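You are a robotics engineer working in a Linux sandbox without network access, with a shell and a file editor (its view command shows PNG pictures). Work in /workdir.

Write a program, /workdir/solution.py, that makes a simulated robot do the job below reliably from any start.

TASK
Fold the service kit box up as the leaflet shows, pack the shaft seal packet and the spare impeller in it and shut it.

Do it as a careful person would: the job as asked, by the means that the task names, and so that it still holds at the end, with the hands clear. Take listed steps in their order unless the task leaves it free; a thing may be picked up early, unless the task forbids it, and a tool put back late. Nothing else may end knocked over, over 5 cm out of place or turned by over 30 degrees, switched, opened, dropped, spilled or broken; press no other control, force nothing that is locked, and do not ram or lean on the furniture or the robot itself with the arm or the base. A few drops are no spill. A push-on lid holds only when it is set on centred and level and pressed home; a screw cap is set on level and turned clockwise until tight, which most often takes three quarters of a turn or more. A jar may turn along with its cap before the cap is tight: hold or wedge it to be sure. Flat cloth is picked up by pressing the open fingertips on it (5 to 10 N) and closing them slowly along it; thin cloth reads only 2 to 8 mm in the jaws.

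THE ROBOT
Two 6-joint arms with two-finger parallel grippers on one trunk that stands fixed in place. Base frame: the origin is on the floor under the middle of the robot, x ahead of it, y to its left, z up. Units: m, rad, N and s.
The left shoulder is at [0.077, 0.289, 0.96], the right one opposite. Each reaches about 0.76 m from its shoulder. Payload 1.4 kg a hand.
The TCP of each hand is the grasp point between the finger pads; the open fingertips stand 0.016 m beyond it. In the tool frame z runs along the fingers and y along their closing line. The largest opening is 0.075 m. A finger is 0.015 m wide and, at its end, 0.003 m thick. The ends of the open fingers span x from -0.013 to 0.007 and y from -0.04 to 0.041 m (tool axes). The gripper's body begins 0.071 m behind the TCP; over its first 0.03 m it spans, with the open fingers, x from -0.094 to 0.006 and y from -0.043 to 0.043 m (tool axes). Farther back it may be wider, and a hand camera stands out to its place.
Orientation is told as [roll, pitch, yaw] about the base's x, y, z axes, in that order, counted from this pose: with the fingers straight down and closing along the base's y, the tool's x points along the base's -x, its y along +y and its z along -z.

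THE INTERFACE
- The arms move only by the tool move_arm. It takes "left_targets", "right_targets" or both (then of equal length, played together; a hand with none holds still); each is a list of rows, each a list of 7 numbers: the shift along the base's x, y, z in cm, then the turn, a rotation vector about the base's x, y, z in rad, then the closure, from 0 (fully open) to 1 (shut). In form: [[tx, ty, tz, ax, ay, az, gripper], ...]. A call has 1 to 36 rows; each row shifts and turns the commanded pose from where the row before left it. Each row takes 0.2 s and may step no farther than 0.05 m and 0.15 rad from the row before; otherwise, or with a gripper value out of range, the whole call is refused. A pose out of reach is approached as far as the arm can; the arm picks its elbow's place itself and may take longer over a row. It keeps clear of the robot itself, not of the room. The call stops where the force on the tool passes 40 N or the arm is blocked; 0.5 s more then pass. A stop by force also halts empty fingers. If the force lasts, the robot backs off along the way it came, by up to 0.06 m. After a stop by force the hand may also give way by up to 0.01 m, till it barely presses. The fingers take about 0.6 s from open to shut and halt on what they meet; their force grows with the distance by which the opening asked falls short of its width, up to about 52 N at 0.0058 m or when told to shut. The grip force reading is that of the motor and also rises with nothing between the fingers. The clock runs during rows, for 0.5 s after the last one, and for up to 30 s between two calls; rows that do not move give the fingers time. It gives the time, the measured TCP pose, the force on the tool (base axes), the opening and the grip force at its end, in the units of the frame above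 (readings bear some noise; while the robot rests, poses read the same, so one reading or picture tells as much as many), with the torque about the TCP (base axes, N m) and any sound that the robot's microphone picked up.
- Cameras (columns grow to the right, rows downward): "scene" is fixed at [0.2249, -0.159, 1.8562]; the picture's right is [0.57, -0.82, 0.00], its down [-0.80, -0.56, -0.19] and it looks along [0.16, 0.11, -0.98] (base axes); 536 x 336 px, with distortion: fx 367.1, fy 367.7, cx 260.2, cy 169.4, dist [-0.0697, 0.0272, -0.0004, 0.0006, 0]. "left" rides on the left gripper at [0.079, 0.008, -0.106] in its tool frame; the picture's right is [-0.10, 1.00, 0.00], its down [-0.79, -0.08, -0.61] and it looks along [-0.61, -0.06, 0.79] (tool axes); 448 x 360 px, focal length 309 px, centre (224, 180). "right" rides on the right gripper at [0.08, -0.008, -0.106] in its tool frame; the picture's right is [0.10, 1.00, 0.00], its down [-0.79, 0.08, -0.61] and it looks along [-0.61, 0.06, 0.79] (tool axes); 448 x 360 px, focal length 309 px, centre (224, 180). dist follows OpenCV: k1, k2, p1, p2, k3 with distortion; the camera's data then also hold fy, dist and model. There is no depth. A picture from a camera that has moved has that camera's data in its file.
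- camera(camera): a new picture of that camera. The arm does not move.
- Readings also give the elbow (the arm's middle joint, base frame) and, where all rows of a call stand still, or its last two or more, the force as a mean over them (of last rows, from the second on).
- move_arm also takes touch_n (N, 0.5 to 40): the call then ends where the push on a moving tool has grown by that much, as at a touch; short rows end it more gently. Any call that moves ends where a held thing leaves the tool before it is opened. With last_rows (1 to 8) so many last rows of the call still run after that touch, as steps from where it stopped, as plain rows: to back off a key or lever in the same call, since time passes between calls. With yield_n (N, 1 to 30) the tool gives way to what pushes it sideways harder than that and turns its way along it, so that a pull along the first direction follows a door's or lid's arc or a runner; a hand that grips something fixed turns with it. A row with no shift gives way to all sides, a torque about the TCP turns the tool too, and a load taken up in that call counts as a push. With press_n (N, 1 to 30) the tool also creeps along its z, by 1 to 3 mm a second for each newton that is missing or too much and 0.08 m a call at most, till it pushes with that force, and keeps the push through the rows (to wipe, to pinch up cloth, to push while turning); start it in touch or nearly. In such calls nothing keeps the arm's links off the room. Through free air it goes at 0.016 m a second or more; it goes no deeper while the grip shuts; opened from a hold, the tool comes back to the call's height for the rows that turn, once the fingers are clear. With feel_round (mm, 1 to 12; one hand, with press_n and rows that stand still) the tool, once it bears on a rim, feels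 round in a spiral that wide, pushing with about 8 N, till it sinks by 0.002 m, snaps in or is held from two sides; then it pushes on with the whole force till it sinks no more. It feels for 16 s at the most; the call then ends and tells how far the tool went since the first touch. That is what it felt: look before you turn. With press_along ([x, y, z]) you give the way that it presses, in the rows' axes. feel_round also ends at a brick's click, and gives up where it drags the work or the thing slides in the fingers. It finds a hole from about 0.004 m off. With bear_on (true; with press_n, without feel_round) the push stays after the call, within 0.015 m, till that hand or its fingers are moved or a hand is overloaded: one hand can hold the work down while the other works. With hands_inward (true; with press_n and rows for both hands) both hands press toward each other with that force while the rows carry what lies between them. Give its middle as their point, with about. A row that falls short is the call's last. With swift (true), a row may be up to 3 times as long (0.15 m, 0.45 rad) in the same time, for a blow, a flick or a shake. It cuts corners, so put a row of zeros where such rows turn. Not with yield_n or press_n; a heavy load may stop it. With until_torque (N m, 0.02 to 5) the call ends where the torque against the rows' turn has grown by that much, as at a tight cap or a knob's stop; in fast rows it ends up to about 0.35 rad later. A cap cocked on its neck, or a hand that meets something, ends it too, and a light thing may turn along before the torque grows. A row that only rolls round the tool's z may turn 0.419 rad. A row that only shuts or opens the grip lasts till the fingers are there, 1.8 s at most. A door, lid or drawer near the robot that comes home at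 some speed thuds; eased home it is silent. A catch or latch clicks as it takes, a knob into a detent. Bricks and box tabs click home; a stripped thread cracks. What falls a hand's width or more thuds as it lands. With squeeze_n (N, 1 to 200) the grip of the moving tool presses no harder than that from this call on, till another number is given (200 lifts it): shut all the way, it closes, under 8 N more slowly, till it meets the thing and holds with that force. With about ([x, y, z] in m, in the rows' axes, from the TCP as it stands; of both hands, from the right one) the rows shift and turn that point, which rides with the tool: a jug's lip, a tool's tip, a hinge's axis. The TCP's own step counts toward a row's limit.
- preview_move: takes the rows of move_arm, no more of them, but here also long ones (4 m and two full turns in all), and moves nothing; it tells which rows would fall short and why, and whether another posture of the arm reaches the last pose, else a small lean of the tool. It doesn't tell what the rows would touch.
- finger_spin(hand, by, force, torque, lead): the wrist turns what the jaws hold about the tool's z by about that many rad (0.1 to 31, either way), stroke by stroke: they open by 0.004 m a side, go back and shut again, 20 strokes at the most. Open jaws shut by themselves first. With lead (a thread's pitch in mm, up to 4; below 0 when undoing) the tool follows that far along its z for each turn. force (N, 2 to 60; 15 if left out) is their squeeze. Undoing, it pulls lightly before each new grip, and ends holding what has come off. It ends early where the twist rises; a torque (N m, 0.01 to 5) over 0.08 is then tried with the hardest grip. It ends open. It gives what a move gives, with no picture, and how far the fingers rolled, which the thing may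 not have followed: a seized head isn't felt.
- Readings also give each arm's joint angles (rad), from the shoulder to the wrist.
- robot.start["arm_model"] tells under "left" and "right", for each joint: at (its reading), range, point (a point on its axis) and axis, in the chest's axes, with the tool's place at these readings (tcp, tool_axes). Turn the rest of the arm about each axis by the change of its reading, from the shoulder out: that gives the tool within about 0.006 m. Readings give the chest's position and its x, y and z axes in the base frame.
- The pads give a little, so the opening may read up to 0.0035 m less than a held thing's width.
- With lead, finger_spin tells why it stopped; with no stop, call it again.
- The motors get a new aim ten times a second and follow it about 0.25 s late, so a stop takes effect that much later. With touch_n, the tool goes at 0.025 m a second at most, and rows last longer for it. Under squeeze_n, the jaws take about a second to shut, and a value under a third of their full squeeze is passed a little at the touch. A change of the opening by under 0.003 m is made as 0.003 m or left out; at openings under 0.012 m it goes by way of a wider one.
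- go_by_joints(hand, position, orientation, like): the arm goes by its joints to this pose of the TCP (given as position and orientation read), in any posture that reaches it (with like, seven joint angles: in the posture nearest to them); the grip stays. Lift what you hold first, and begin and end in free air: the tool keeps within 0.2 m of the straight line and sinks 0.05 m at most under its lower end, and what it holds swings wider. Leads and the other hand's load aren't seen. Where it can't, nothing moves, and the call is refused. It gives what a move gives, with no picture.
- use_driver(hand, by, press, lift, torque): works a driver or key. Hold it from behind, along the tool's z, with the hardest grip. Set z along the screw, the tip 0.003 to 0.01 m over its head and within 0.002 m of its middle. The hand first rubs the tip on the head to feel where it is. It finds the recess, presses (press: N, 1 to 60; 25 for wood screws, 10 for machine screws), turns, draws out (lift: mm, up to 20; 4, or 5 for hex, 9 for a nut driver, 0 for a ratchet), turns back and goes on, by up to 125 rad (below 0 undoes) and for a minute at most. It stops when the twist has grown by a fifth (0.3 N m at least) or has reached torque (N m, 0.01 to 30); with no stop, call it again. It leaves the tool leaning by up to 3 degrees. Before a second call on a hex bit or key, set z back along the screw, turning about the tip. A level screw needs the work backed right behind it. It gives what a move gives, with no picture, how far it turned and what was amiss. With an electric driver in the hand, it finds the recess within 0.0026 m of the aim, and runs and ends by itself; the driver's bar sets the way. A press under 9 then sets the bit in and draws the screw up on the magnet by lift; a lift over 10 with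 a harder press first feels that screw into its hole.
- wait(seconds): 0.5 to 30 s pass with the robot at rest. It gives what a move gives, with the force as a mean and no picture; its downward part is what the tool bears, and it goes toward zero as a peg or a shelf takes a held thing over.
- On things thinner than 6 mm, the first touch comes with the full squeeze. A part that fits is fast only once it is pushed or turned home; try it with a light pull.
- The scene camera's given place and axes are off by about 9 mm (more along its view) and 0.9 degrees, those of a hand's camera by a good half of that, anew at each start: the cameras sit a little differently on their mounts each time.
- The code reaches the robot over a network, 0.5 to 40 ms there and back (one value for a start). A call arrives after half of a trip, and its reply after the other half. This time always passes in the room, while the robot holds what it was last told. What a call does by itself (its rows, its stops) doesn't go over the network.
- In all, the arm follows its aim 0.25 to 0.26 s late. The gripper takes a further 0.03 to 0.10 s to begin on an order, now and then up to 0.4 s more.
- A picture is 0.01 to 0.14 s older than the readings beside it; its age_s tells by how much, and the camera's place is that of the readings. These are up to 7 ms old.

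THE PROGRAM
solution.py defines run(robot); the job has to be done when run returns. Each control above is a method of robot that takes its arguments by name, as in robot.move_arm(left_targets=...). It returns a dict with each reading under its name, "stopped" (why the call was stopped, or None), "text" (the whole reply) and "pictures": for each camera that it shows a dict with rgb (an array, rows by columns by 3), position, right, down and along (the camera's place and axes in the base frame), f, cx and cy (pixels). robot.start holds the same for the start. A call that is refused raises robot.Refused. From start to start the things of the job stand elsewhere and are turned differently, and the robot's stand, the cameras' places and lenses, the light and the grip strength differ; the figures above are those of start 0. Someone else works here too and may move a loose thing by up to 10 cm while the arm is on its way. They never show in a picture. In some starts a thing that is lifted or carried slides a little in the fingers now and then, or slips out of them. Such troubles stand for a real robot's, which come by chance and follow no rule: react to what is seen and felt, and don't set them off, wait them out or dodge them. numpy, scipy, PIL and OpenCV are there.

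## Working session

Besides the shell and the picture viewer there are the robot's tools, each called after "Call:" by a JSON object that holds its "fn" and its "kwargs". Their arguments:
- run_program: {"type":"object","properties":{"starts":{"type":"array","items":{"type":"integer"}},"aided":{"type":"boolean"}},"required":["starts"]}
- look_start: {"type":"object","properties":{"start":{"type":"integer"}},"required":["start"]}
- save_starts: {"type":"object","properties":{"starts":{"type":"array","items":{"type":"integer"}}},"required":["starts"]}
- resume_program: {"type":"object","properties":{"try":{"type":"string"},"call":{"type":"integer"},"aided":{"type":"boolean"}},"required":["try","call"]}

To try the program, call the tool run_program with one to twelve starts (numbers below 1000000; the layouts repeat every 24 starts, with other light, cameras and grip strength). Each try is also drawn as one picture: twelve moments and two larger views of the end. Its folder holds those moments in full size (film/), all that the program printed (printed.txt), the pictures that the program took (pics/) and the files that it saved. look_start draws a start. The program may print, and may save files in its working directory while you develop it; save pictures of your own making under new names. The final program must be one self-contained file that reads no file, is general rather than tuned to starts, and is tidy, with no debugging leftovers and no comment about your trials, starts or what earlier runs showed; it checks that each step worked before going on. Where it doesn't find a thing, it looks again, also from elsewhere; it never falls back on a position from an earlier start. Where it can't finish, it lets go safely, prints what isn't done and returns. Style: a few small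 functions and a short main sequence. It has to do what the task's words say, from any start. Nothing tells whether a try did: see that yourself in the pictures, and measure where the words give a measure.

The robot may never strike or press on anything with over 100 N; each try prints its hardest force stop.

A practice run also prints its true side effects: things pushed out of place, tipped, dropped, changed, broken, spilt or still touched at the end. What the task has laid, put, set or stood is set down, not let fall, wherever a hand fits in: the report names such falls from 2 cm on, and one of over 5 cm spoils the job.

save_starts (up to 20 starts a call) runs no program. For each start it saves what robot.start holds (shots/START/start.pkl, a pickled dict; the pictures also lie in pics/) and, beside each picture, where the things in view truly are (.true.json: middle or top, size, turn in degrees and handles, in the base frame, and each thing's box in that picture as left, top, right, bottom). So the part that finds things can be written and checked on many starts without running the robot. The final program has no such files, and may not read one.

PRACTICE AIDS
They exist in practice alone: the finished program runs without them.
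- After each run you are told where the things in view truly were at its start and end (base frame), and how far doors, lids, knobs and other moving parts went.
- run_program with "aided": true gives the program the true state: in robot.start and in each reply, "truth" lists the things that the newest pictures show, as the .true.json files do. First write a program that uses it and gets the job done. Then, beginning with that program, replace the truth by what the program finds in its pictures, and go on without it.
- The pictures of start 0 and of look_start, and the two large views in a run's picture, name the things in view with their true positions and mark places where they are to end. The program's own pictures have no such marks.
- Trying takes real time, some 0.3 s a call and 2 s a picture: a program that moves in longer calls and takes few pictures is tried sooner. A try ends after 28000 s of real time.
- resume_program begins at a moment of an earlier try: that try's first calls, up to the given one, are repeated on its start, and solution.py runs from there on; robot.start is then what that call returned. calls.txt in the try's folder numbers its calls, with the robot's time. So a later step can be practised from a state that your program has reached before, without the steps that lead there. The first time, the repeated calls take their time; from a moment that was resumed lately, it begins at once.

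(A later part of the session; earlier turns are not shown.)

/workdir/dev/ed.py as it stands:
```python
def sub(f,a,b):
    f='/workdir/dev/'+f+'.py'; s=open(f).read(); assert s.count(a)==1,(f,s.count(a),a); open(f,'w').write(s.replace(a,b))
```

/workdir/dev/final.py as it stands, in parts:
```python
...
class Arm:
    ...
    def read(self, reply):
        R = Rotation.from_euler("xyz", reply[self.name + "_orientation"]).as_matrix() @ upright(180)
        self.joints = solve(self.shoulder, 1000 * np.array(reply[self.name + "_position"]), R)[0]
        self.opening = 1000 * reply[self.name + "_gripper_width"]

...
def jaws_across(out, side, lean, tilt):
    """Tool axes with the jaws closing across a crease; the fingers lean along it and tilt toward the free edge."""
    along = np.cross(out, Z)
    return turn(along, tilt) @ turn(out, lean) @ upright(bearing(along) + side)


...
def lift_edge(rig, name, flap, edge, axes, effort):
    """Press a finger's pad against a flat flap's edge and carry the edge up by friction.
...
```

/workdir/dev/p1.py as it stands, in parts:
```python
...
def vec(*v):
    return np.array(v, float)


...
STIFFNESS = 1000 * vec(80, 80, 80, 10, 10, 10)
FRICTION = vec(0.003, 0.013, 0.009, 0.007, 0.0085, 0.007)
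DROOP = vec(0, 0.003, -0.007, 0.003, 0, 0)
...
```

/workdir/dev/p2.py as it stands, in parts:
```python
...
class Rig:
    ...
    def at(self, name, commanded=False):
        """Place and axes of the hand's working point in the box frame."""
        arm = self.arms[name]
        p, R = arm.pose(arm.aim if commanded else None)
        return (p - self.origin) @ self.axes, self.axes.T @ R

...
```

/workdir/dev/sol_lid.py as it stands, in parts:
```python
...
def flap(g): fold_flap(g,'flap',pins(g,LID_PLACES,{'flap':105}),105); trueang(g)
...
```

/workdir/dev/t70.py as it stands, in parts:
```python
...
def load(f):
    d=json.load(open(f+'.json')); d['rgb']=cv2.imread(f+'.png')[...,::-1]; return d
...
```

```bash
cd /workdir/dev; python - <<'E'
from ed import sub
sub('p1','''        lead = np.cross(axes, p - points) @ force / STIFFNESS + FRICTION * self.sliding + DROOP
''','''        lag = np.cross(axes, p - points) @ force / STIFFNESS
        lead = lag / max(np.abs(lag).max() / MOST_LAG, 1) + FRICTION * self.sliding + DROOP
''')
sub('p1','''DROOP = vec(0, 0.003, -0.007, 0.003, 0, 0)
''','''DROOP = vec(0, 0.003, -0.007, 0.003, 0, 0)
# a joint that trails its aim by much more than this counts as blocked
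MOST_LAG = 0.22
''')
sub('p3','''EDGE_PUSH = 8.3
''','''EDGE_PUSH = 8.3
# ways to lift an edge: the finger's tilt, how much less it leans, how hard it presses, and whether it eases as it rises
LIFTS = [(-7, 0, 1.04, False), (-8, 6, 1.11, False), (-4, 0, 1.11, True), (-5, 6, 1.16, True), (-10, 0, 1.2, True)]
# how much deeper than a light push the finger has to press a panel for it to stay upright
SINK = {"side-": 10.5, "side+": 10.5, "wing-": 8, "wing+": 6}
''')
sub('p3','def lift_edge(rig, name, flap, edge, axes, effort):','def lift_edge(rig, name, flap, edge, axes, effort, easing):')
sub('p3','min(0.08 + angle / 16.5, 1), min(1.18 - angle / 90, 1)','min(0.08 + angle / 16.5, 1), min(1.18 - easing * angle / 90, 1)')
sub('p3','''        for tilt, share, effort in ((-7, 0, 1.04), (-4, 0, 1.11), (-8, 1, 1.11), (-5, 1, 1.16), (-10, 0, 1.2)):
            axes = jaws_across(flap.out, side, lean - 6 * share * np.sign(lean), tilt)
            along = lift_edge(rig, name, flap, edge.place, axes, effort)
''','''        for tilt, less, effort, easing in np.roll(LIFTS, -(rig.retries // 2), 0):
            axes = jaws_across(flap.out, side, lean - less * np.sign(lean), tilt)
            along = lift_edge(rig, name, flap, edge.place, axes, effort, easing or flap.length > 100)
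''')
sub('p3','''    """Press ever harder till the finger has sunk by the given depth, and hold it there."""''','''    """Press ever harder till the finger has sunk by the given depth or is nearly down, and hold it there."""''')
sub('p3','        if sunk > depth - 1:\n','        if sunk > depth - 1 or rig.at(name)[0][2] < 10:\n')
sub('p3','''    if panel.startswith(("side", "wing")):''','''    if panel in SINK:''')
sub('p3','''(10.5 if "side" in panel else 5) + 4 * (flap.rest > 70))''','''SINK[panel] + 4 * (flap.rest > 70))''')
E
grep -n "def find_box" -A32 p1b.py; grep -n "def overview" -A14 p2.py; cat dry.py; ls ../runs/137_start2041/pics | grep scene.png | tail -12 | tr '\n' ' '; awk '/^641 swept/{f=1} f' ../runs/137_start2041/log.txt | grep "SETBACK\|again\|box\[" | cut -c1-150 | tail -22
```

```text
123:    def find_box(self, origin, yaws, angles, within):
124-        return self.match(self.card, lambda place, yaw: box_hulls(place, yaw, angles), origin, yaws, within)
125-
126-    def find_angles(self, belief, panels):
127-        """The angles of creases that best explain where card is seen; near the expected ones if in doubt."""
128-        def evidence(values):
129-            angles = belief.angles.copy()
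130-            angles[[NAMES.index(panel) for panel in panels]] = values
131-            shape = silhouette(box_hulls(vec(*belief.x[:2], TABLE), belief.x[3], angles), self.eye)
132-            return self.card[shape].sum() - 0.5 * np.abs(angles - belief.angles).sum()
133-
134-        return max(product(*(range(-40 * ("ear" in panel), 111, 5) for panel in panels)), key=evidence)
135-
136-    def find_item(self, item, origin, allowed, within, far=False):
137-        """The blue packet or the brass impeller, which may glint white; from afar, brass can't be told from card."""
138-        brass = np.maximum(self.warmth - 0.05 if far else self.yellowness - 0.1, self.glint)
139-        colour = -self.warmth - 0.06 if item == "packet" else brass
140-        solid = cv2.morphologyEx(np.clip(colour / 0.08, 0, 1) * (self.seen & allowed), cv2.MORPH_CLOSE, disc(2))
141-        evidence = (1.3 * solid - 0.3) * (self.seen & allowed)
142-        for reach in (within, 30):
143-            origin, yaw, agrees = self.match(evidence, lambda place, yaw: item_hulls(item, place, yaw), origin,
144-                                             range(0, 180 if item == "packet" else 1, 4), reach)
145-        return origin, yaw, agrees
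146-
147-    def find_table(self, box):
148-        """The bare part of the table's top that is in view, round the cells that the box hides."""
149-        bare = self.seen & (self.lightness > -0.6) & (np.abs(self.warmth) < 0.06)
150-        near = grown(box, 25)
151-        return max(blobs(bare | box, 3), key=lambda blob: np.sum(blob & bare & near), default=box) & ~grown(box, 3)
152-
153-    def find_leaflet(self, box, table):
154-        cream = self.seen & (self.lightness > -0.6) & (self.warmth > 0.08) & ~grown(box, 5)
155-        cream &= filled(table | (GRID[..., 0] + GRID[..., 1] / 2 > 700))
168:    def overview(self, camera, picture=None, hidden=True):
169-        picture = picture or self.picture(camera)
170-        if camera == "scene":
171-            view = View(picture, 1000 * np.array(picture["position"]) + self.scene_shift)
172-        else:
173-            view = self.belief.hand_view(camera, picture)
174-        bare = None if self.table is None else self.table & ~self.box_cells(view.position) & ~self.leaflet
175-        return Overview(view, self.belief.origin[2], hidden & self.hidden(view), bare)
176-
177-    def box_cells(self, *eye):
178-        return silhouette(box_hulls(vec(*self.belief.x[:2], TABLE), self.belief.x[3], self.belief.angles), *eye)
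179-
180-    def overhang(self, points):
181-        """By how much points in the box frame are too near the table's edge to be pressed on."""
182-        return np.maximum(15 - lookup(self.table_depth, self.origin + points @ self.axes.T), 0)
"dry run: python3 dev/dry.py CHECKPOINT stage... ; arms follow their aims exactly"
import sys; sys.path.insert(0,'/workdir/dev'); sys.path.insert(0,'/workdir')
import os, solution as S, pickle, collections, time
from solution import *
import p3,p4,p5,p6
class Fake:
    Refused=KeyError; wait=lambda s,**k:{}
    n=0; clock=0; T={}; last=collections.defaultdict(lambda:9.0)
def play(g,**o):
    g.secs+=0.5+0.2*max(len(a.rows) for a in g.arms.values())
    for h,a in g.arms.items():
        r=np.array([x for x,_ in a.rows]); a.rewind(a.state())
        if len(r):
            a,b=np.linalg.norm(r[:,:3],axis=1).max(),np.linalg.norm(r[:,3:6],axis=1).max()
            if a>5 or b>0.15: print('  ROW TOO LONG',h,a,b)
        arm=g.arms[h]; arm.joints=arm.aim; arm.opening=arm.width if arm.width>0 else 52 if sys._getframe(1).f_globals['__name__']=='p4' else 2.3
    gap=(cdist(*(balls_of(a.shoulder,a.sent,a.opening) for a in g.arms.values()))-RADII-RADII[:,None]).min()
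    if gap<int(os.environ.get('GAP',15)): print('  GAP',round(gap),sys._getframe(1).f_code.co_name,end=';')
    g.clicks+=sys._getframe(1).f_code.co_name=='click_tabs'
class OV:
    eye=1e7*Z
    def find_angles(s,b,p): return [b.angle(x) for x in p]
    def find_box(s,o,y,*a): return o,np.mean(y),1
    def find_item(s,i,o,*a,**k): return o,0,float(sys._getframe(2).f_code.co_name!='lid_angle')
Rig.play=play; Rig.picture=lambda g,c:None; Rig.look=lambda g,h,p=None,**k:(g.use_box_frame(),1)[1]; Rig.debug=lambda g,t,*a:t.startswith('SETB') and print(t); Rig.overview=lambda *a:OV()
g=pickle.load(open('/workdir/dev/ck/'+sys.argv[1]+'.pkl','rb'))[0]; g.robot=Fake(); g.packed={}; g.secs=0; g.clicks=0
for h,a in g.arms.items(): a.cal=g.belief.x[g.belief.CAL[h]]; a.rewind(a.state())
p4.see_item=p6.see_item=lambda *a:True
pr=print; p4.draw_in=lambda g,i:(lambda d:(pr("draw",i,d[1],round(d[0],2),d[4]),g.items.update({i:(g.items[i][0]+g.axes@d[4],g.items[i][1])})))(p4.plan_draw(g,i))
import builtins; builtins.print=lambda *a,**k: None if a and str(a[0]).startswith(('look','measure','inside','again')) else pr(*a,**k)
for n in sys.argv[2:]:
    t=time.time(); getattr(S,n+"_")(g); print("==",n,round(time.time()-t,1),round(g.secs),*[p[0][:2].round() for p in g.items.values()]); g.secs=0
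523_scene.png 647_scene.png 648_scene.png 656_scene.png 670_scene.png 723_scene.png 727_scene.png 735_scene.png 739_scene.png 747_scene.png 751_scene.png 759_scene.png 650 swept [  0.  108.1  43. ] [-0.1 -0.2 -0.1] l:1,109,45 P-0,-1,-1 w0.0 g0 box[ 444 -122  741] 7 t0 bk=1 ld=55 fl=84
651 swept [ 0.  88.1 43. ] [-0.2 -0.4 -0.3] l:1,91,44 P-0,-1,-2 w0.0 g0 box[ 447 -144  741] 7 t0 bk=2 ld=52
652 swept [ 0.  78.1 43. ] [-0.2 -0.4 -0.3] l:1,79,45 P-0,-1,-1 w0.0 g0 box[ 448 -156  741] 6 t0
666 pressed r:-9,-46,15 P0,0,-0 w55.9 g0 box[ 448 -159  741] 6 t0
671 SETBACK the lid is not to be seen l:-138,31,139 P-0,0,1 w74.9 g0 bk=14 ld=37 fl=80
again [422.1  15.6 740. ] 4.431396032126381 0.92
679 SETBACK the box's outline is not to be seen l:-144,419,191 P1,-0,-3 w74.9 g0
again [422.6  13.6 740. ] 4.431396032126381 0.93
683 SETBACK the back is not to be seen l:-154,145,140 P0,-0,1 w74.9 g0
again [422.   17.6 740. ] 4.431396032126381 0.91
691 SETBACK the box's outline is not to be seen l:-124,458,188 P0,-1,-0 w74.9 g0
again [423.9   6.1 740. ] 6.369941615607514 0.92
695 SETBACK the back is not to be seen l:-124,463,188 P-0,-1,-0 w74.9 g0
again [423.3   5.  740. ] 6.369941615607516 0.93
703 SETBACK the box's outline is not to be seen l:-130,435,187 P-0,-1,0 w74.9 g0
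again [423.9   5.  740. ] 6.369941615607516 0.93
707 SETBACK the back is not to be seen l:-159,114,138 P-0,-0,2 w74.9 g0
707 failed l:-159,114,138 P-0,-0,2 w74.9 g0 r:-137,-290,188 P-0,-0,1 w74.9 g0 box[ 448 -159  741] 6 t0 be-=87 s-=90 bk=14 w-=77 ld=37 fe-=90 fr=90 be+
```

```bash
cd /workdir/dev; grep -n "    def match" -A22 p1b.py; grep -n "def hidden" -A8 p2.py; ls ../runs/137_start2041/pics | grep -E "^(523|647|656|670|727|739)_"; python -c "
import json;print(list(json.load(open('../runs/137_start2041/pics/656_scene.json')).keys()))"; grep -n "def picture" -A8 p2.py; grep -ln "scene.json\|_scene" t*.py | tail -3
```

```text
102:    def match(self, evidence, hulls, origin, yaws, within):
103-        """The place and yaw at which a thing's silhouette covers the most evidence, and how much of it agrees."""
104-        column, row = np.clip(np.round(cells(origin)), 0, vec(*GRID.shape[1::-1]) - 1).astype(int)
105-        origin, best = GRID[row, column], (-np.inf,)
106-        near = np.pad((np.linalg.norm(GRID - origin, axis=2) < within)[1:-1, 1:-1], 1)
107-        for yaw in yaws:
108-            shape = silhouette(hulls(origin, yaw), self.eye)
109-            kernel = 2 * shape.astype(np.float32) - grown(shape, 4)
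110-            rows, columns = np.nonzero(kernel)
111-            top, left = rows.min(initial=row), columns.min(initial=column)
112-            kernel = kernel[top:rows.max(initial=row) + 1, left:columns.max(initial=column) + 1]
113-            response = cv2.filter2D(evidence.astype(np.float32), -1, kernel,
114-                                    anchor=(int(column - left), int(row - top)), borderType=cv2.BORDER_CONSTANT)
115-            i, j = np.unravel_index(np.where(near, response, -np.inf).argmax(), near.shape)
116-            if response[i, j] > best[0]:
117-                fraction = vec(peak(*response[i - 1:i + 2, j]), peak(*response[i, j - 1:j + 2]), 0)
118-                best = response[i, j], yaw, GRID[i, j] + CELL * fraction
119-        _, yaw, place = best
120-        shape = silhouette(hulls(place, yaw), self.eye)
121-        return place, yaw, np.sum(evidence[shape] > 0.3) / max(np.sum(shape & self.seen), 0.4 * shape.sum(), 1)
122-
123-    def find_box(self, origin, yaws, angles, within):
124-        return self.match(self.card, lambda place, yaw: box_hulls(place, yaw, angles), origin, yaws, within)
164:    def hidden(self, view):
165-        """The pixels that show the robot itself."""
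166-        return covered(view, [TRUNK] + [hull for arm in self.arms.values() for hull in hand_hulls(arm)], 4)
167-
168-    def overview(self, camera, picture=None, hidden=True):
169-        picture = picture or self.picture(camera)
170-        if camera == "scene":
171-            view = View(picture, 1000 * np.array(picture["position"]) + self.scene_shift)
172-        else:
523_scene.json
523_scene.png
647_scene.json
647_scene.png
656_scene.json
656_scene.png
670_scene.json
670_scene.png
727_scene.json
727_scene.png
739_scene.json
739_scene.png
['position', 'right', 'down', 'along', 'f', 'cx', 'cy', 'fy', 'dist', 'model', 'age_s']
161:    def picture(self, camera):
162-        return self.call("camera", camera=camera)["pictures"][camera]
163-
164-    def hidden(self, view):
165-        """The pixels that show the robot itself."""
166-        return covered(view, [TRUNK] + [hull for arm in self.arms.values() for hull in hand_hulls(arm)], 4)
167-
168-    def overview(self, camera, picture=None, hidden=True):
169-        picture = picture or self.picture(camera)
t3.py
t70.py
```

```bash
cd /workdir; python dev/build.py; wc dev/final.py dev/final_136.py; diff dev/final.py dev/final_136.py
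```

```text
2467 lines; longest 120 0 over 120
  2466  15583 117496 dev/final.py
  2459  15480 116948 dev/final_136.py
  4925  31063 234444 total
193,194d192
< # a joint that trails its aim by much more than this counts as blocked
< MOST_LAG = 0.22
336,337c334
<         lag = np.cross(axes, p - points) @ force / STIFFNESS
<         lead = lag / max(np.abs(lag).max() / MOST_LAG, 1) + FRICTION * self.sliding + DROOP
---
>         lead = np.cross(axes, p - points) @ force / STIFFNESS + FRICTION * self.sliding + DROOP
1411,1414d1407
< # ways to lift an edge: the finger's tilt, how much less it leans, how hard it presses, and whether it eases as it rises
< LIFTS = [(-7, 0, 1.04, False), (-8, 6, 1.11, False), (-4, 0, 1.11, True), (-5, 6, 1.16, True), (-10, 0, 1.2, True)]
< # how much deeper than a light push the finger has to press a panel for it to stay upright
< SINK = {"side-": 10.5, "side+": 10.5, "wing-": 8, "wing+": 6}
1447c1440
< def lift_edge(rig, name, flap, edge, axes, effort, easing):
---
> def lift_edge(rig, name, flap, edge, axes, effort):
1470c1463
<         T, up, inward = turn(np.cross(out, Z), angle), min(0.08 + angle / 16.5, 1), min(1.18 - easing * angle / 90, 1)
---
>         T, up, inward = turn(np.cross(out, Z), angle), min(0.08 + angle / 16.5, 1), min(1.18 - angle / 90, 1)
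1494,1496c1487,1489
<         for tilt, less, effort, easing in np.roll(LIFTS, -(rig.retries // 2), 0):
<             axes = jaws_across(flap.out, side, lean - less * np.sign(lean), tilt)
<             along = lift_edge(rig, name, flap, edge.place, axes, effort, easing or flap.length > 100)
---
>         for tilt, share, effort in ((-7, 0, 1.04), (-4, 0, 1.11), (-8, 1, 1.11), (-5, 1, 1.16), (-10, 0, 1.2)):
>             axes = jaws_across(flap.out, side, lean - 6 * share * np.sign(lean), tilt)
>             along = lift_edge(rig, name, flap, edge.place, axes, effort)
1506c1499
<     """Press ever harder till the finger has sunk by the given depth or is nearly down, and hold it there."""
---
>     """Press ever harder till the finger has sunk by the given depth, and hold it there."""
1518c1511
<         if sunk > depth - 1 or rig.at(name)[0][2] < 10:
---
>         if sunk > depth - 1:
1539c1532
<     if panel in SINK:
---
>     if panel.startswith(("side", "wing")):
1542c1535
<         bear_down(rig, name, stations[-1], SINK[panel] + 4 * (flap.rest > 70))
---
>         bear_down(rig, name, stations[-1], (10.5 if "side" in panel else 5) + 4 * (flap.rest > 70))
1686,1687c1679,1680
< PACKED = {"packet": vec(32, 3, CARD), "impeller": vec(-44, 3, CARD)}
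< BERTH = {"packet": ((-12, -55), (77, 66)), "impeller": ((-77, -55), (77, 66))}
---
> PACKED = {"packet": vec(29, 3, CARD), "impeller": vec(-43, 3, CARD)}
> BERTH = {"packet": ((-14, -55), (76, 66)), "impeller": ((-77, -55), (77, 66))}
```

```bash
cd /workdir; cp dev/final.py solution.py; cp dev/final.py dev/final_138.py; for p in p1 p1b p2 p3 p4 p5 p6; do cp dev/$p.py dev/${p}_138.py; done; python -c "import ast;ast.parse(open('solution.py').read())"; sed -n 1400,1560p solution.py
```

```text
# a point on its crease, the direction to its free edge, its length, the force that bends it there, the share of that
# force that it needs near upright, places along it, and the angle at which it rests
Flap = namedtuple("Flap", "crease out length bend share slides rest", defaults=[0])
FLAPS = {"flap": Flap(FLAP * Y, Y, 44.7, 4.2, 0.62, (-35, 0, 35)),
         "front": Flap(-END * Y, -Y, 109.2, 2.3, 1, (-12, 0, 12))}
for _m, _tag in ((1, "+"), (-1, "-")):
    FLAPS["side" + _tag] = Flap(_m * SIDE * X, _m * X, 53.5, 3.7, 1, (-40, -20, 0, 20, 40))
    FLAPS["wing" + _tag] = Flap(_m * WING * X + 215 * Y, _m * X, 45.5, 4.2, 0.78, (-20, -8, 4))
EDGE_PUSH = 8.3
# ways to lift an edge: the finger's tilt, how much less it leans, how hard it presses, and whether it eases as it rises
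LIFTS = [(-7, 0, 1.04, False), (-8, 6, 1.11, False), (-4, 0, 1.11, True), (-5, 6, 1.16, True), (-10, 0, 1.2, True)]
# how much deeper than a light push the finger has to press a panel for it to stay upright
SINK = {"side-": 10.5, "side+": 10.5, "wing-": 8, "wing+": 6}


def carried(flap, along):
    """Whether a finger that ends this far from the crease is still at the flap's edge."""
    return along > max(0.72 * flap.length, flap.length - 21)


def hook_choices(flap):
    """Places along the crease, sides for the camera, leans and tilts, with their costs."""
    choices = list(product(flap.slides, (0, 180), range(-24, 25, 6), (-8, -18, -28)))
    return choices, [(lean / 35) ** 2 + abs(slide) / 300 + tilt / 100 for slide, _, lean, tilt in choices]


def hook_route(flap, angles, slide, side, lean, tilt):
    """The outer finger at the flat flap's edge, and then behind the flap at each of the angles."""
    crease, out, length, bend, share, _, rest = flap
    crease = crease + slide * np.abs(np.cross(out, Z)) + 6 * abs(np.sin(lean * DEG)) * Z
    axes = jaws_across(out, side, lean, -7)
    stations = [Station(crease + length * out, axes, OPEN, finger(out, axes, OPEN), -out, -3 * Z - EDGE_PUSH * out)]
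    for angle in angles:
        now, opening = np.interp(angle, (70, 125), (-7, tilt)), np.interp(angle, (60, 100), (OPEN, 26))
        T, axes = turn(np.cross(out, Z), angle), jaws_across(out, side, lean, now)
        overlap = np.interp(angle, (35, 55, 85, 100, 135), (11, 8, 13, 13, 9))
        place = T @ (length * out - CARD / 2 * Z - overlap * turn(np.cross(out, Z), max(90 - angle + now, 0)) @ out)
        place[2] = max(2, place[2] + CARD / 2)
        most = np.interp(angle, (35, 70, 85, 108), (1, share, share, 1))
        push = bend * np.clip((angle - rest) / (0.575 * rest + 10), 0, most)
        normal, force = T @ Z if angle < 50 else None, push * T @ (Z - np.interp(angle, (35, 70), (1, 0)) * out)
        stations.append(Station(crease + place, axes, opening, finger(out, axes, opening), normal, force))
    return stations


def lift_edge(rig, name, flap, edge, axes, effort, easing):
    """Press a finger's pad against a flat flap's edge and carry the edge up by friction.

    Returns how far from the crease the finger ends: one that has slipped over the edge is much nearer.
    """
    holder, out = other(name), flap.out
    held, press = rig.arms[holder].force @ rig.axes, effort * min(EDGE_PUSH, 3.2 * flap.bend)
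    rig.to(name, edge + 9 * out + 16 * Z, axes, speed=100)
    rig.stay(name)
    rig.to(name, edge + 9 * out, speed=25)
    rig.to(name, force=-4 * Z)
    rig.to(name, edge, force=-4 * Z - 6 * out, speed=15)
    rig.to(holder, force=held + 2 * out)
    rig.stay(name, 2)
    rig.play()
    if (edge - rig.at(name)[0]) @ out > 14:
        rig.to(name, edge + 9 * out, force=0 * Z)
        rig.play()
        raise Stuck("a flap's edge was not felt")
    crease = rig.at(name)[0] * [1, 1, 0] + edge[2] * Z - flap.length * out
    rig.to(name, force=-2 * Z - press * out)
    rig.to(holder, force=held + (press - 4.5) * out)
    for angle in np.r_[0:18:2, 18:40:3]:
        T, up, inward = turn(np.cross(out, Z), angle), min(0.08 + angle / 16.5, 1), min(1.18 - easing * angle / 90, 1)
        rig.to(name, crease + flap.length * T @ out, force=T @ (up * flap.bend * Z - inward * press * out))
    rig.stay(name, 2)
    rig.play()
    along, short = (rig.at(name)[0] - crease) @ T @ np.stack([out, -Z], 1)
    if carried(flap, along):
        if short > 7:
            rig.to(name, force=rig.arms[name].force @ rig.axes + min((short - 3) / 9, 1.3) * T @ Z)
            rig.play()
        rig.call("wait", seconds=2.5)
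    rig.to(name, force=np.zeros(3))
    rig.to(holder, force=held)
    rig.to(name, crease + (flap.length + 12) * out + 38 * Z)
    return along


def lift_flap(rig, name, flap, choice):
    """Raise a flap's edge far enough for a finger to get behind it, and put the finger there."""
    edge, = hook_route(flap, (), *choice)
    rig.arms[name].point = edge.point
    if flap.rest > 8:
        rig.to(name, edge.place + 12 * flap.out + 75 * Z)
    else:
        _, side, lean, _ = choice
        for tilt, less, effort, easing in np.roll(LIFTS, -(rig.retries // 2), 0):
            axes = jaws_across(flap.out, side, lean - less * np.sign(lean), tilt)
            along = lift_edge(rig, name, flap, edge.place, axes, effort, easing or flap.length > 100)
            if along > flap.length - 25:
                break
        if not carried(flap, along):
            raise Stuck("a flap could not be lifted")
    rig.to(name, edge.place + 12 * flap.out + 2 * Z, edge.axes)
    rig.play()


def bear_down(rig, name, station, depth):
    """Press ever harder till the finger has sunk by the given depth or is nearly down, and hold it there."""
    way = unit(station.force / np.linalg.norm(station.force) - Z)
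    rig.to(name, force=8 * way)
    rig.stay(name, 3)
    rig.play()
    start, force, sunk = rig.at(name)[0], 8, 0
    for _ in range(25):
        force = np.clip(force + np.clip((depth - sunk) / 4, -1, 1.5), 8, 20)
        rig.to(name, start + sunk * unit(station.force), force=force * way)
        rig.stay(name)
        rig.play()
        sunk = (rig.at(name)[0] - start) @ unit(station.force)
        if sunk > depth - 1 or rig.at(name)[0][2] < 10:
            break
    rig.to(name, force=(force - 3) * way)
    rig.stay(name, 15)
    rig.play()


def fold_flap(rig, panel, holds, over, least):
    """Lift a flap's edge, hook the finger behind it, carry it past upright and hold it till the crease has set."""
    children = [child for child in NAMES if PANELS[child][0] == panel]
    if rig.retries:
        for child in children:
            rig.belief.expect(child, rig.belief.angle(child), 18)
        if review(rig, panel) > least + 2:
            return
    flap = FLAPS[panel]._replace(rest=max(rig.belief.angle(panel), 0))
    choices, cost = hook_choices(flap)
    name, choice = team_up(rig, choices, lambda *c: hook_route(flap, (60, min(100, over), over), *c), cost, holds)
    lift_flap(rig, name, flap, choice)
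    for child in children:
        rig.belief.expect(child, -28 if "ear" in child else 24, 10)
    if panel in SINK:
        stations = hook_route(flap, np.linspace(15, 138, 13), *choice)[1:]
        sweep(rig, {name: slack_start(stations)}, 0, 0)
        bear_down(rig, name, stations[-1], SINK[panel] + 4 * (flap.rest > 70))
    else:
        flap = flap._replace(length=min(flap.length, 97))
        stations = hook_route(flap, np.arange(over, 10, -11)[::-1], *choice)[1:]
        sweep(rig, {name: slack_start(stations)})
    back_off(rig, name, stations[5:])
    inspect(rig, name, panel, set_after(over), least)


BASE_PLACES = np.array([[x, y, CARD] for x in range(-40, 41, 20) for y in range(-60, 61, 20)])
LID_PLACES = np.array([[x, y, CARD] for x in range(-60, 61, 20) for y in (165, 185, 205, 220, 235)])
WING_HOLDS = np.array([[x, y, CARD] for x in (10, -10, -30) for y in (197, 215, 233)])


def nip(rig, name, squeeze=20):
    """Shut the jaws and tell whether they hold a single sheet of card."""
    rig.jaws(name, 0)
    rig.play(squeeze_n=squeeze)
    return 1 < rig.arms[name].opening < 4.5
```

Call:
{"fn": "run_program", "kwargs": {"starts": [2048,2049,2050,2051,2052,2053,2054,2055,2056,2057,2058,2059]}}

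```text
start 2048: the program ran to its end; ended at 1206 s after 576 calls; force stops 0; side effects: none; picture: runs/138_start2048/film.png
truly, at the start (base frame, m): service kit box middle [0.388, 0.226, 0.741], turned 28.0 degrees; shaft seal packet middle [0.597, 0.011, 0.749], turned 84.0 degrees; service kit box inside top [0.387, 0.227, 0.743], turned 28.0 degrees; spare impeller middle [0.521, -0.056, 0.748], turned 74.0 degrees; service kit box left back ear middle [0.24, 0.263, 0.741], turned to 0.0 degrees (shut 90.0, open 0.0); service kit box back wall middle [0.339, 0.317, 0.741], turned to -0.0 degrees (shut 90.0, open 0.0); service kit box left side middle [0.288, 0.172, 0.741], turned to -0.0 degrees (shut 90.0, open 0.0); service kit box left lid wing middle [0.202, 0.358, 0.741], turned to 0.0 degrees (shut 90.0, open 0.0); service kit box lid middle [0.293, 0.403, 0.741], turned to 0.0 degrees (shut 90.0, open 0.0); service kit box left front ear middle [0.337, 0.082, 0.741], turned to -0.0 degrees (shut 90.0, open 0.0); service kit box right back ear middle [0.439, 0.369, 0.741], turned to 0.0 degrees (shut 90.0, open 0.0); service kit box front wall middle [0.437, 0.135, 0.741], turned to -0.0 degrees (shut 90.0, open 0.0); service kit box right side middle [0.488, 0.279, 0.741], turned to -0.0 degrees (shut 90.0, open 0.0); service kit box wall top middle [0.451, 0.108, 0.741], turned to -0.0 degrees (shut 90.0, open 0.0); service kit box right lid wing middle [0.382, 0.454, 0.741], turned to 0.0 degrees (shut 90.0, open 0.0); service kit box lid flap middle [0.249, 0.486, 0.741], turned to 0.0 degrees (shut 90.0, open 0.0)
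truly, at the end (base frame, m): service kit box middle [0.429, 0.045, 0.741], turned 9.0 degrees; shaft seal packet middle [0.466, 0.052, 0.752], turned 7.0 degrees; service kit box inside top [0.428, 0.046, 0.743], turned 9.0 degrees; spare impeller middle [0.396, 0.042, 0.751], turned 60.0 degrees; service kit box wall top middle [0.44, -0.028, 0.795], turned to 87.4 degrees (shut 90.0, open 0.0); service kit box front wall middle [0.441, -0.031, 0.768], turned to 89.5 degrees (shut 90.0, open 0.0); service kit box inner wall middle [0.44, -0.024, 0.769], turned to 91.8 degrees (shut 90.0, open 0.0); service kit box lid flap middle [0.439, -0.02, 0.773], turned to 87.4 degrees (shut 90.0, open 0.0); service kit box left back ear middle [0.361, 0.108, 0.768], turned to 89.5 degrees (shut 90.0, open 0.0); service kit box back wall middle [0.416, 0.121, 0.768], turned to 87.6 degrees (shut 90.0, open 0.0); leaflet middle [0.592, 0.562, 0.873], turned -32.0 degrees; service kit box left side middle [0.344, 0.031, 0.768], turned to 90.5 degrees (shut 90.0, open 0.0); service kit box right front ear middle [0.497, -0.019, 0.768], turned to 89.6 degrees (shut 90.0, open 0.0); service kit box right back ear middle [0.474, 0.126, 0.768], turned to 89.5 degrees (shut 90.0, open 0.0); service kit box lid middle [0.428, 0.052, 0.795], turned to 92.3 degrees (shut 90.0, open 0.0)
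truly, parts that move: service kit box left back ear turns from 90 (shut) to 0 (open) degrees: 0 at the start, -58.3 to 147.4 on the way, 89.5 at the end; service kit box back wall turns from 90 (shut) to 0 (open) degrees: -0 at the start, -3.4 to 90.5 on the way, 87.6 at the end; service kit box left side turns from 90 (shut) to 0 (open) degrees: -0 at the start, -0.1 to 154.8 on the way, 90.5 at the end; service kit box left lid wing turns from 90 (shut) to 0 (open) degrees: 0 at the start, 0 to 172 on the way, 99.1 at the end; service kit box lid turns from 90 (shut) to 0 (open) degrees: 0 at the start, -0.7 to 92.4 on the way, 92.3 at the end; service kit box left front ear turns from 90 (shut) to 0 (open) degrees: -0 at the start, -58.4 to 147.8 on the way, 89.6 at the end; service kit box right back ear turns from 90 (shut) to 0 (open) degrees: 0 at the start, -59.6 to 147.6 on the way, 89.5 at the end; service kit box front wall turns from 90 (shut) to 0 (open) degrees: -0 at the start, -0 to 90.5 on the way, 89.5 at the end

start 2049: the program ran to its end; ended at 1228 s after 594 calls; force stops 0; side effects: none; picture: runs/138_start2049/film.png
truly, at the start (base frame, m): service kit box middle [0.285, 0.142, 0.741], turned 40.0 degrees; shaft seal packet middle [0.557, -0.002, 0.749], turned -164.0 degrees; service kit box inside top [0.284, 0.143, 0.743], turned 40.0 degrees; spare impeller middle [0.445, -0.078, 0.748], turned -162.0 degrees; service kit box right side middle [0.372, 0.214, 0.741], turned to -0.0 degrees (shut 90.0, open 0.0); service kit box back wall middle [0.219, 0.221, 0.741], turned to -0.0 degrees (shut 90.0, open 0.0); service kit box front wall middle [0.351, 0.063, 0.741], turned to -0.0 degrees (shut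 90.0, open 0.0); service kit box left side middle [0.198, 0.07, 0.741], turned to -0.0 degrees (shut 90.0, open 0.0); service kit box right back ear middle [0.307, 0.293, 0.741], turned to 0.0 degrees (shut 90.0, open 0.0); service kit box wall top middle [0.37, 0.04, 0.741], turned to -0.0 degrees (shut 90.0, open 0.0); service kit box right front ear middle [0.438, 0.135, 0.741], turned to -0.0 degrees (shut 90.0, open 0.0); service kit box left back ear middle [0.133, 0.149, 0.741], turned to 0.0 degrees (shut 90.0, open 0.0); service kit box inner wall middle [0.389, 0.017, 0.741], turned to -0.0 degrees (shut 90.0, open 0.0); service kit box left front ear middle [0.264, -0.009, 0.741], turned to -0.0 degrees (shut 90.0, open 0.0); service kit box lid middle [0.157, 0.297, 0.741], turned to 0.0 degrees (shut 90.0, open 0.0); service kit box right lid wing middle [0.233, 0.365, 0.741], turned to 0.0 degrees (shut 90.0, open 0.0)
truly, at the end (base frame, m): service kit box middle [0.382, -0.007, 0.741], turned 9.0 degrees; shaft seal packet middle [0.416, 0.001, 0.752], turned -174.0 degrees; service kit box inside top [0.382, -0.005, 0.743], turned 9.0 degrees; spare impeller middle [0.346, -0.013, 0.751], turned -178.0 degrees; service kit box wall top middle [0.394, -0.079, 0.795], turned to 85.3 degrees (shut 90.0, open 0.0); service kit box front wall middle [0.395, -0.082, 0.768], turned to 89.5 degrees (shut 90.0, open 0.0); service kit box inner wall middle [0.394, -0.075, 0.769], turned to 93.9 degrees (shut 90.0, open 0.0); service kit box lid flap middle [0.393, -0.071, 0.774], turned to 87.9 degrees (shut 90.0, open 0.0); leaflet middle [0.555, 0.391, 0.873], turned -41.0 degrees; service kit box right front ear middle [0.451, -0.07, 0.768], turned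 to 89.6 degrees (shut 90.0, open 0.0); service kit box left side middle [0.297, -0.02, 0.768], turned to 89.5 degrees (shut 90.0, open 0.0); service kit box lid middle [0.381, 0.0, 0.795], turned to 91.8 degrees (shut 90.0, open 0.0); service kit box left back ear middle [0.314, 0.057, 0.768], turned to 89.5 degrees (shut 90.0, open 0.0); service kit box right lid wing middle [0.463, 0.01, 0.775], turned to 90.2 degrees (shut 90.0, open 0.0); service kit box right side middle [0.468, 0.007, 0.768], turned to 89.5 degrees (shut 90.0, open 0.0); service kit box right back ear middle [0.427, 0.075, 0.768], turned to 89.5 degrees (shut 90.0, open 0.0)
truly, parts that move: service kit box right side turns from 90 (shut) to 0 (open) degrees: -0 at the start, -0 to 150.4 on the way, 89.5 at the end; service kit box back wall turns from 90 (shut) to 0 (open) degrees: -0 at the start, -3.2 to 90.5 on the way, 87.6 at the end; service kit box front wall turns from 90 (shut) to 0 (open) degrees: -0 at the start, -0.1 to 90.5 on the way, 89.5 at the end; service kit box left side turns from 90 (shut) to 0 (open) degrees: -0 at the start, -0 to 149 on the way, 89.5 at the end; service kit box right back ear turns from 90 (shut) to 0 (open) degrees: 0 at the start, -42.7 to 146.9 on the way, 89.5 at the end; service kit box wall top turns from 90 (shut) to 0 (open) degrees: -0 at the start, -0.2 to 98.4 on the way, 85.3 at the end; service kit box right front ear turns from 90 (shut) to 0 (open) degrees: -0 at the start, -42.8 to 147.3 on the way, 89.6 at the end; service kit box left back ear turns from 90 (shut) to 0 (open) degrees: 0 at the start, -36.9 to 148.1 on the way, 89.5 at the end

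start 2050: the program ran to its end; ended at 1361 s after 655 calls; force stops 0; side effects: none; picture: runs/138_start2050/film.png
truly, at the start (base frame, m): service kit box middle [0.338, 0.235, 0.741], turned 23.0 degrees; shaft seal packet middle [0.645, 0.044, 0.749], turned 147.0 degrees; service kit box inside top [0.338, 0.237, 0.743], turned 23.0 degrees; spare impeller middle [0.451, -0.03, 0.748], turned 95.0 degrees; service kit box left side middle [0.234, 0.191, 0.741], turned to -0.0 degrees (shut 90.0, open 0.0); service kit box back wall middle [0.298, 0.33, 0.741], turned to -0.0 degrees (shut 90.0, open 0.0); service kit box front wall middle [0.378, 0.14, 0.741], turned to -0.0 degrees (shut 90.0, open 0.0); service kit box left back ear middle [0.195, 0.286, 0.741], turned to 0.0 degrees (shut 90.0, open 0.0); service kit box right side middle [0.443, 0.279, 0.741], turned to -0.0 degrees (shut 90.0, open 0.0); service kit box wall top middle [0.39, 0.112, 0.741], turned to -0.0 degrees (shut 90.0, open 0.0); service kit box left front ear middle [0.274, 0.097, 0.741], turned to -0.0 degrees (shut 90.0, open 0.0); service kit box right back ear middle [0.403, 0.373, 0.741], turned to 0.0 degrees (shut 90.0, open 0.0); service kit box inner wall middle [0.401, 0.085, 0.741], turned to -0.0 degrees (shut 90.0, open 0.0); service kit box right front ear middle [0.482, 0.184, 0.741], turned to -0.0 degrees (shut 90.0, open 0.0); service kit box lid middle [0.26, 0.421, 0.741], turned to 0.0 degrees (shut 90.0, open 0.0); service kit box left lid wing middle [0.165, 0.384, 0.741], turned to 0.0 degrees (shut 90.0, open 0.0)
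truly, at the end (base frame, m): service kit box middle [0.42, 0.046, 0.741], turned 10.0 degrees; shaft seal packet middle [0.452, 0.056, 0.752], turned -171.0 degrees; service kit box inside top [0.42, 0.047, 0.743], turned 10.0 degrees; spare impeller middle [0.378, 0.042, 0.751], turned 65.0 degrees; leaflet middle [0.549, 0.477, 0.873], turned -54.0 degrees; service kit box wall top middle [0.433, -0.027, 0.795], turned to 86.4 degrees (shut 90.0, open 0.0); service kit box front wall middle [0.434, -0.03, 0.768], turned to 89.5 degrees (shut 90.0, open 0.0); service kit box inner wall middle [0.432, -0.023, 0.769], turned to 92.8 degrees (shut 90.0, open 0.0); service kit box lid flap middle [0.432, -0.018, 0.772], turned to 87.4 degrees (shut 90.0, open 0.0); service kit box left back ear middle [0.351, 0.108, 0.768], turned to 89.5 degrees (shut 90.0, open 0.0); service kit box left side middle [0.335, 0.03, 0.768], turned to 89.6 degrees (shut 90.0, open 0.0); service kit box right front ear middle [0.49, -0.016, 0.768], turned to 89.6 degrees (shut 90.0, open 0.0); service kit box right back ear middle [0.463, 0.128, 0.768], turned to 89.5 degrees (shut 90.0, open 0.0); service kit box lid middle [0.419, 0.053, 0.794], turned to 92.4 degrees (shut 90.0, open 0.0)
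truly, parts that move: service kit box left side turns from 90 (shut) to 0 (open) degrees: -0 at the start, -0.1 to 148.4 on the way, 89.6 at the end; service kit box back wall turns from 90 (shut) to 0 (open) degrees: -0 at the start, -1.9 to 90.5 on the way, 87.6 at the end; service kit box front wall turns from 90 (shut) to 0 (open) degrees: -0 at the start, -0 to 90.5 on the way, 89.5 at the end; service kit box left back ear turns from 90 (shut) to 0 (open) degrees: 0 at the start, -34.6 to 148.1 on the way, 89.5 at the end; service kit box right side turns from 90 (shut) to 0 (open) degrees: -0 at the start, -0 to 149.2 on the way, 89.6 at the end; service kit box wall top turns from 90 (shut) to 0 (open) degrees: -0 at the start, -0.7 to 98.4 on the way, 86.4 at the end; service kit box left front ear turns from 90 (shut) to 0 (open) degrees: -0 at the start, -34.7 to 148.8 on the way, 89.6 at the end; service kit box right back ear turns from 90 (shut) to 0 (open) degrees: 0 at the start, -37.6 to 147.2 on the way, 89.5 at the end

start 2051: the program ran to its end; ended at 1260 s after 624 calls; force stops 0; side effects: none; picture: runs/138_start2051/film.png
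truly, at the start (base frame, m): service kit box middle [0.321, 0.095, 0.741], turned 35.0 degrees; shaft seal packet middle [0.615, -0.089, 0.749], turned -44.0 degrees; service kit box inside top [0.32, 0.096, 0.743], turned 35.0 degrees; spare impeller middle [0.589, -0.188, 0.748], turned -150.0 degrees; service kit box back wall middle [0.262, 0.179, 0.741], turned to -0.0 degrees (shut 90.0, open 0.0); service kit box right side middle [0.414, 0.16, 0.741], turned to -0.0 degrees (shut 90.0, open 0.0); service kit box right back ear middle [0.354, 0.244, 0.741], turned to 0.0 degrees (shut 90.0, open 0.0); service kit box left side middle [0.229, 0.029, 0.741], turned to -0.0 degrees (shut 90.0, open 0.0); service kit box left back ear middle [0.17, 0.113, 0.741], turned to 0.0 degrees (shut 90.0, open 0.0); service kit box front wall middle [0.381, 0.01, 0.741], turned to -0.0 degrees (shut 90.0, open 0.0); service kit box lid middle [0.205, 0.259, 0.741], turned to 0.0 degrees (shut 90.0, open 0.0); service kit box right front ear middle [0.472, 0.076, 0.741], turned to -0.0 degrees (shut 90.0, open 0.0); service kit box wall top middle [0.398, -0.014, 0.741], turned to -0.0 degrees (shut 90.0, open 0.0); service kit box right lid wing middle [0.287, 0.321, 0.741], turned to 0.0 degrees (shut 90.0, open 0.0); service kit box left front ear middle [0.288, -0.054, 0.741], turned to -0.0 degrees (shut 90.0, open 0.0); service kit box left lid wing middle [0.12, 0.203, 0.741], turned to 0.0 degrees (shut 90.0, open 0.0)
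truly, at the end (base frame, m): service kit box middle [0.395, -0.017, 0.741], turned 19.0 degrees; shaft seal packet middle [0.425, -0.002, 0.752], turned 19.0 degrees; service kit box inside top [0.394, -0.015, 0.743], turned 19.0 degrees; spare impeller middle [0.356, -0.025, 0.751], turned -132.0 degrees; service kit box wall top middle [0.419, -0.086, 0.795], turned to 85.4 degrees (shut 90.0, open 0.0); service kit box front wall middle [0.42, -0.09, 0.768], turned to 89.5 degrees (shut 90.0, open 0.0); service kit box inner wall middle [0.418, -0.083, 0.769], turned to 93.8 degrees (shut 90.0, open 0.0); service kit box lid flap middle [0.416, -0.079, 0.774], turned to 87.9 degrees (shut 90.0, open 0.0); service kit box left side middle [0.313, -0.046, 0.768], turned to 89.7 degrees (shut 90.0, open 0.0); service kit box left lid wing middle [0.317, -0.04, 0.775], turned to 93.1 degrees (shut 90.0, open 0.0); service kit box lid middle [0.392, -0.01, 0.795], turned to 91.8 degrees (shut 90.0, open 0.0); leaflet middle [0.592, 0.266, 0.873], turned -40.0 degrees; service kit box back wall middle [0.369, 0.056, 0.768], turned to 87.6 degrees (shut 90.0, open 0.0); service kit box left back ear middle [0.316, 0.033, 0.768], turned to 89.5 degrees (shut 90.0, open 0.0); service kit box right back ear middle [0.424, 0.071, 0.768], turned to 89.5 degrees (shut 90.0, open 0.0); service kit box right lid wing middle [0.468, 0.013, 0.775], turned to 98.7 degrees (shut 90.0, open 0.0)
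truly, parts that move: service kit box back wall turns from 90 (shut) to 0 (open) degrees: -0 at the start, -2.6 to 90.5 on the way, 87.6 at the end; service kit box right side turns from 90 (shut) to 0 (open) degrees: -0 at the start, -0 to 148.2 on the way, 89.9 at the end; service kit box right back ear turns from 90 (shut) to 0 (open) degrees: 0 at the start, -33.6 to 147.4 on the way, 89.5 at the end; service kit box left side turns from 90 (shut) to 0 (open) degrees: -0 at the start, -0 to 156.8 on the way, 89.7 at the end; service kit box left back ear turns from 90 (shut) to 0 (open) degrees: 0 at the start, -64.7 to 147 on the way, 89.5 at the end; service kit box front wall turns from 90 (shut) to 0 (open) degrees: -0 at the start, -0.1 to 90.5 on the way, 89.5 at the end; service kit box lid turns from 90 (shut) to 0 (open) degrees: 0 at the start, -0.7 to 92.2 on the way, 91.8 at the end; service kit box right front ear turns from 90 (shut) to 0 (open) degrees: -0 at the start, -33.7 to 147.6 on the way, 89.6 at the end

start 2052: the program ran to its end; ended at 1092 s after 539 calls; force stops 0; side effects: none; picture: runs/138_start2052/film.png
truly, at the start (base frame, m): service kit box middle [0.395, 0.1, 0.741], turned 51.0 degrees; shaft seal packet middle [0.613, -0.101, 0.749], turned 170.0 degrees; service kit box inside top [0.393, 0.101, 0.743], turned 51.0 degrees; spare impeller middle [0.574, -0.241, 0.748], turned 100.0 degrees; service kit box right lid wing middle [0.301, 0.308, 0.741], turned to 0.0 degrees (shut 90.0, open 0.0); leaflet middle [0.631, 0.402, 0.873], turned -39.0 degrees; service kit box right back ear middle [0.387, 0.252, 0.741], turned to 0.0 degrees (shut 90.0, open 0.0); service kit box lid flap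 middle [0.166, 0.286, 0.741], turned to 0.0 degrees (shut 90.0, open 0.0); service kit box lid middle [0.239, 0.227, 0.741], turned to 0.0 degrees (shut 90.0, open 0.0); service kit box right side middle [0.466, 0.188, 0.741], turned to -0.0 degrees (shut 90.0, open 0.0); service kit box back wall middle [0.315, 0.165, 0.741], turned to -0.0 degrees (shut 90.0, open 0.0); service kit box left lid wing middle [0.172, 0.15, 0.741], turned to 0.0 degrees (shut 90.0, open 0.0)
truly, at the end (base frame, m): service kit box middle [0.425, 0.05, 0.741], turned 8.0 degrees; shaft seal packet middle [0.457, 0.056, 0.752], turned -171.0 degrees; service kit box inside top [0.425, 0.052, 0.743], turned 8.0 degrees; spare impeller middle [0.385, 0.046, 0.751], turned 99.0 degrees; service kit box wall top middle [0.436, -0.023, 0.795], turned to 85.3 degrees (shut 90.0, open 0.0); service kit box left back ear middle [0.358, 0.114, 0.768], turned to 89.5 degrees (shut 90.0, open 0.0); service kit box front wall middle [0.436, -0.026, 0.768], turned to 89.5 degrees (shut 90.0, open 0.0); service kit box inner wall middle [0.435, -0.019, 0.769], turned to 93.9 degrees (shut 90.0, open 0.0); service kit box lid flap middle [0.434, -0.015, 0.774], turned to 87.9 degrees (shut 90.0, open 0.0); leaflet middle [0.631, 0.402, 0.873], turned -39.0 degrees; service kit box right back ear middle [0.471, 0.131, 0.768], turned to 89.5 degrees (shut 90.0, open 0.0); service kit box right front ear middle [0.492, -0.014, 0.768], turned to 89.6 degrees (shut 90.0, open 0.0); service kit box left side middle [0.339, 0.037, 0.768], turned to 89.6 degrees (shut 90.0, open 0.0); service kit box lid middle [0.424, 0.057, 0.795], turned to 91.8 degrees (shut 90.0, open 0.0)
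truly, parts that move: service kit box right lid wing turns from 90 (shut) to 0 (open) degrees: 0 at the start, 0 to 158.1 on the way, 91.1 at the end; service kit box right back ear turns from 90 (shut) to 0 (open) degrees: 0 at the start, -34.2 to 147.4 on the way, 89.5 at the end; service kit box lid flap turns from 90 (shut) to 0 (open) degrees: 0 at the start, 0 to 133.9 on the way, 87.9 at the end; service kit box lid turns from 90 (shut) to 0 (open) degrees: 0 at the start, -0.5 to 92.2 on the way, 91.8 at the end; service kit box right side turns from 90 (shut) to 0 (open) degrees: -0 at the start, -0 to 148.3 on the way, 89.7 at the end; service kit box back wall turns from 90 (shut) to 0 (open) degrees: -0 at the start, -2.5 to 90.5 on the way, 87.6 at the end; service kit box left lid wing turns from 90 (shut) to 0 (open) degrees: 0 at the start, 0 to 172 on the way, 99.2 at the end; service kit box left back ear turns from 90 (shut) to 0 (open) degrees: 0 at the start, -63.9 to 147.9 on the way, 89.5 at the end

start 2053: the program ran to its end; ended at 1105 s after 542 calls; force stops 0; side effects: none; picture: runs/138_start2053/film.png
truly, at the start (base frame, m): service kit box middle [0.437, 0.047, 0.741], turned 68.0 degrees; shaft seal packet middle [0.704, -0.027, 0.749], turned 18.0 degrees; service kit box inside top [0.435, 0.048, 0.743], turned 68.0 degrees; spare impeller middle [0.544, -0.149, 0.748], turned -125.0 degrees; service kit box back wall middle [0.341, 0.087, 0.741], turned to -0.0 degrees (shut 90.0, open 0.0); service kit box lid middle [0.251, 0.124, 0.741], turned to 0.0 degrees (shut 90.0, open 0.0); service kit box right lid wing middle [0.287, 0.22, 0.741], turned to 0.0 degrees (shut 90.0, open 0.0);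 service kit box right back ear middle [0.385, 0.191, 0.741], turned to 0.0 degrees (shut 90.0, open 0.0); service kit box left lid wing middle [0.209, 0.031, 0.741], turned to 0.0 degrees (shut 90.0, open 0.0); service kit box lid flap middle [0.164, 0.159, 0.741], turned to 0.0 degrees (shut 90.0, open 0.0); service kit box left back ear middle [0.299, -0.018, 0.741], turned to 0.0 degrees (shut 90.0, open 0.0); service kit box right side middle [0.48, 0.152, 0.741], turned to -0.0 degrees (shut 90.0, open 0.0); service kit box left side middle [0.394, -0.057, 0.741], turned to -0.0 degrees (shut 90.0, open 0.0); service kit box front wall middle [0.532, 0.008, 0.741], turned to -0.0 degrees (shut 90.0, open 0.0); service kit box right front ear middle [0.575, 0.113, 0.741], turned to -0.0 degrees (shut 90.0, open 0.0); service kit box wall top middle [0.56, -0.003, 0.741], turned to -0.0 degrees (shut 90.0, open 0.0)
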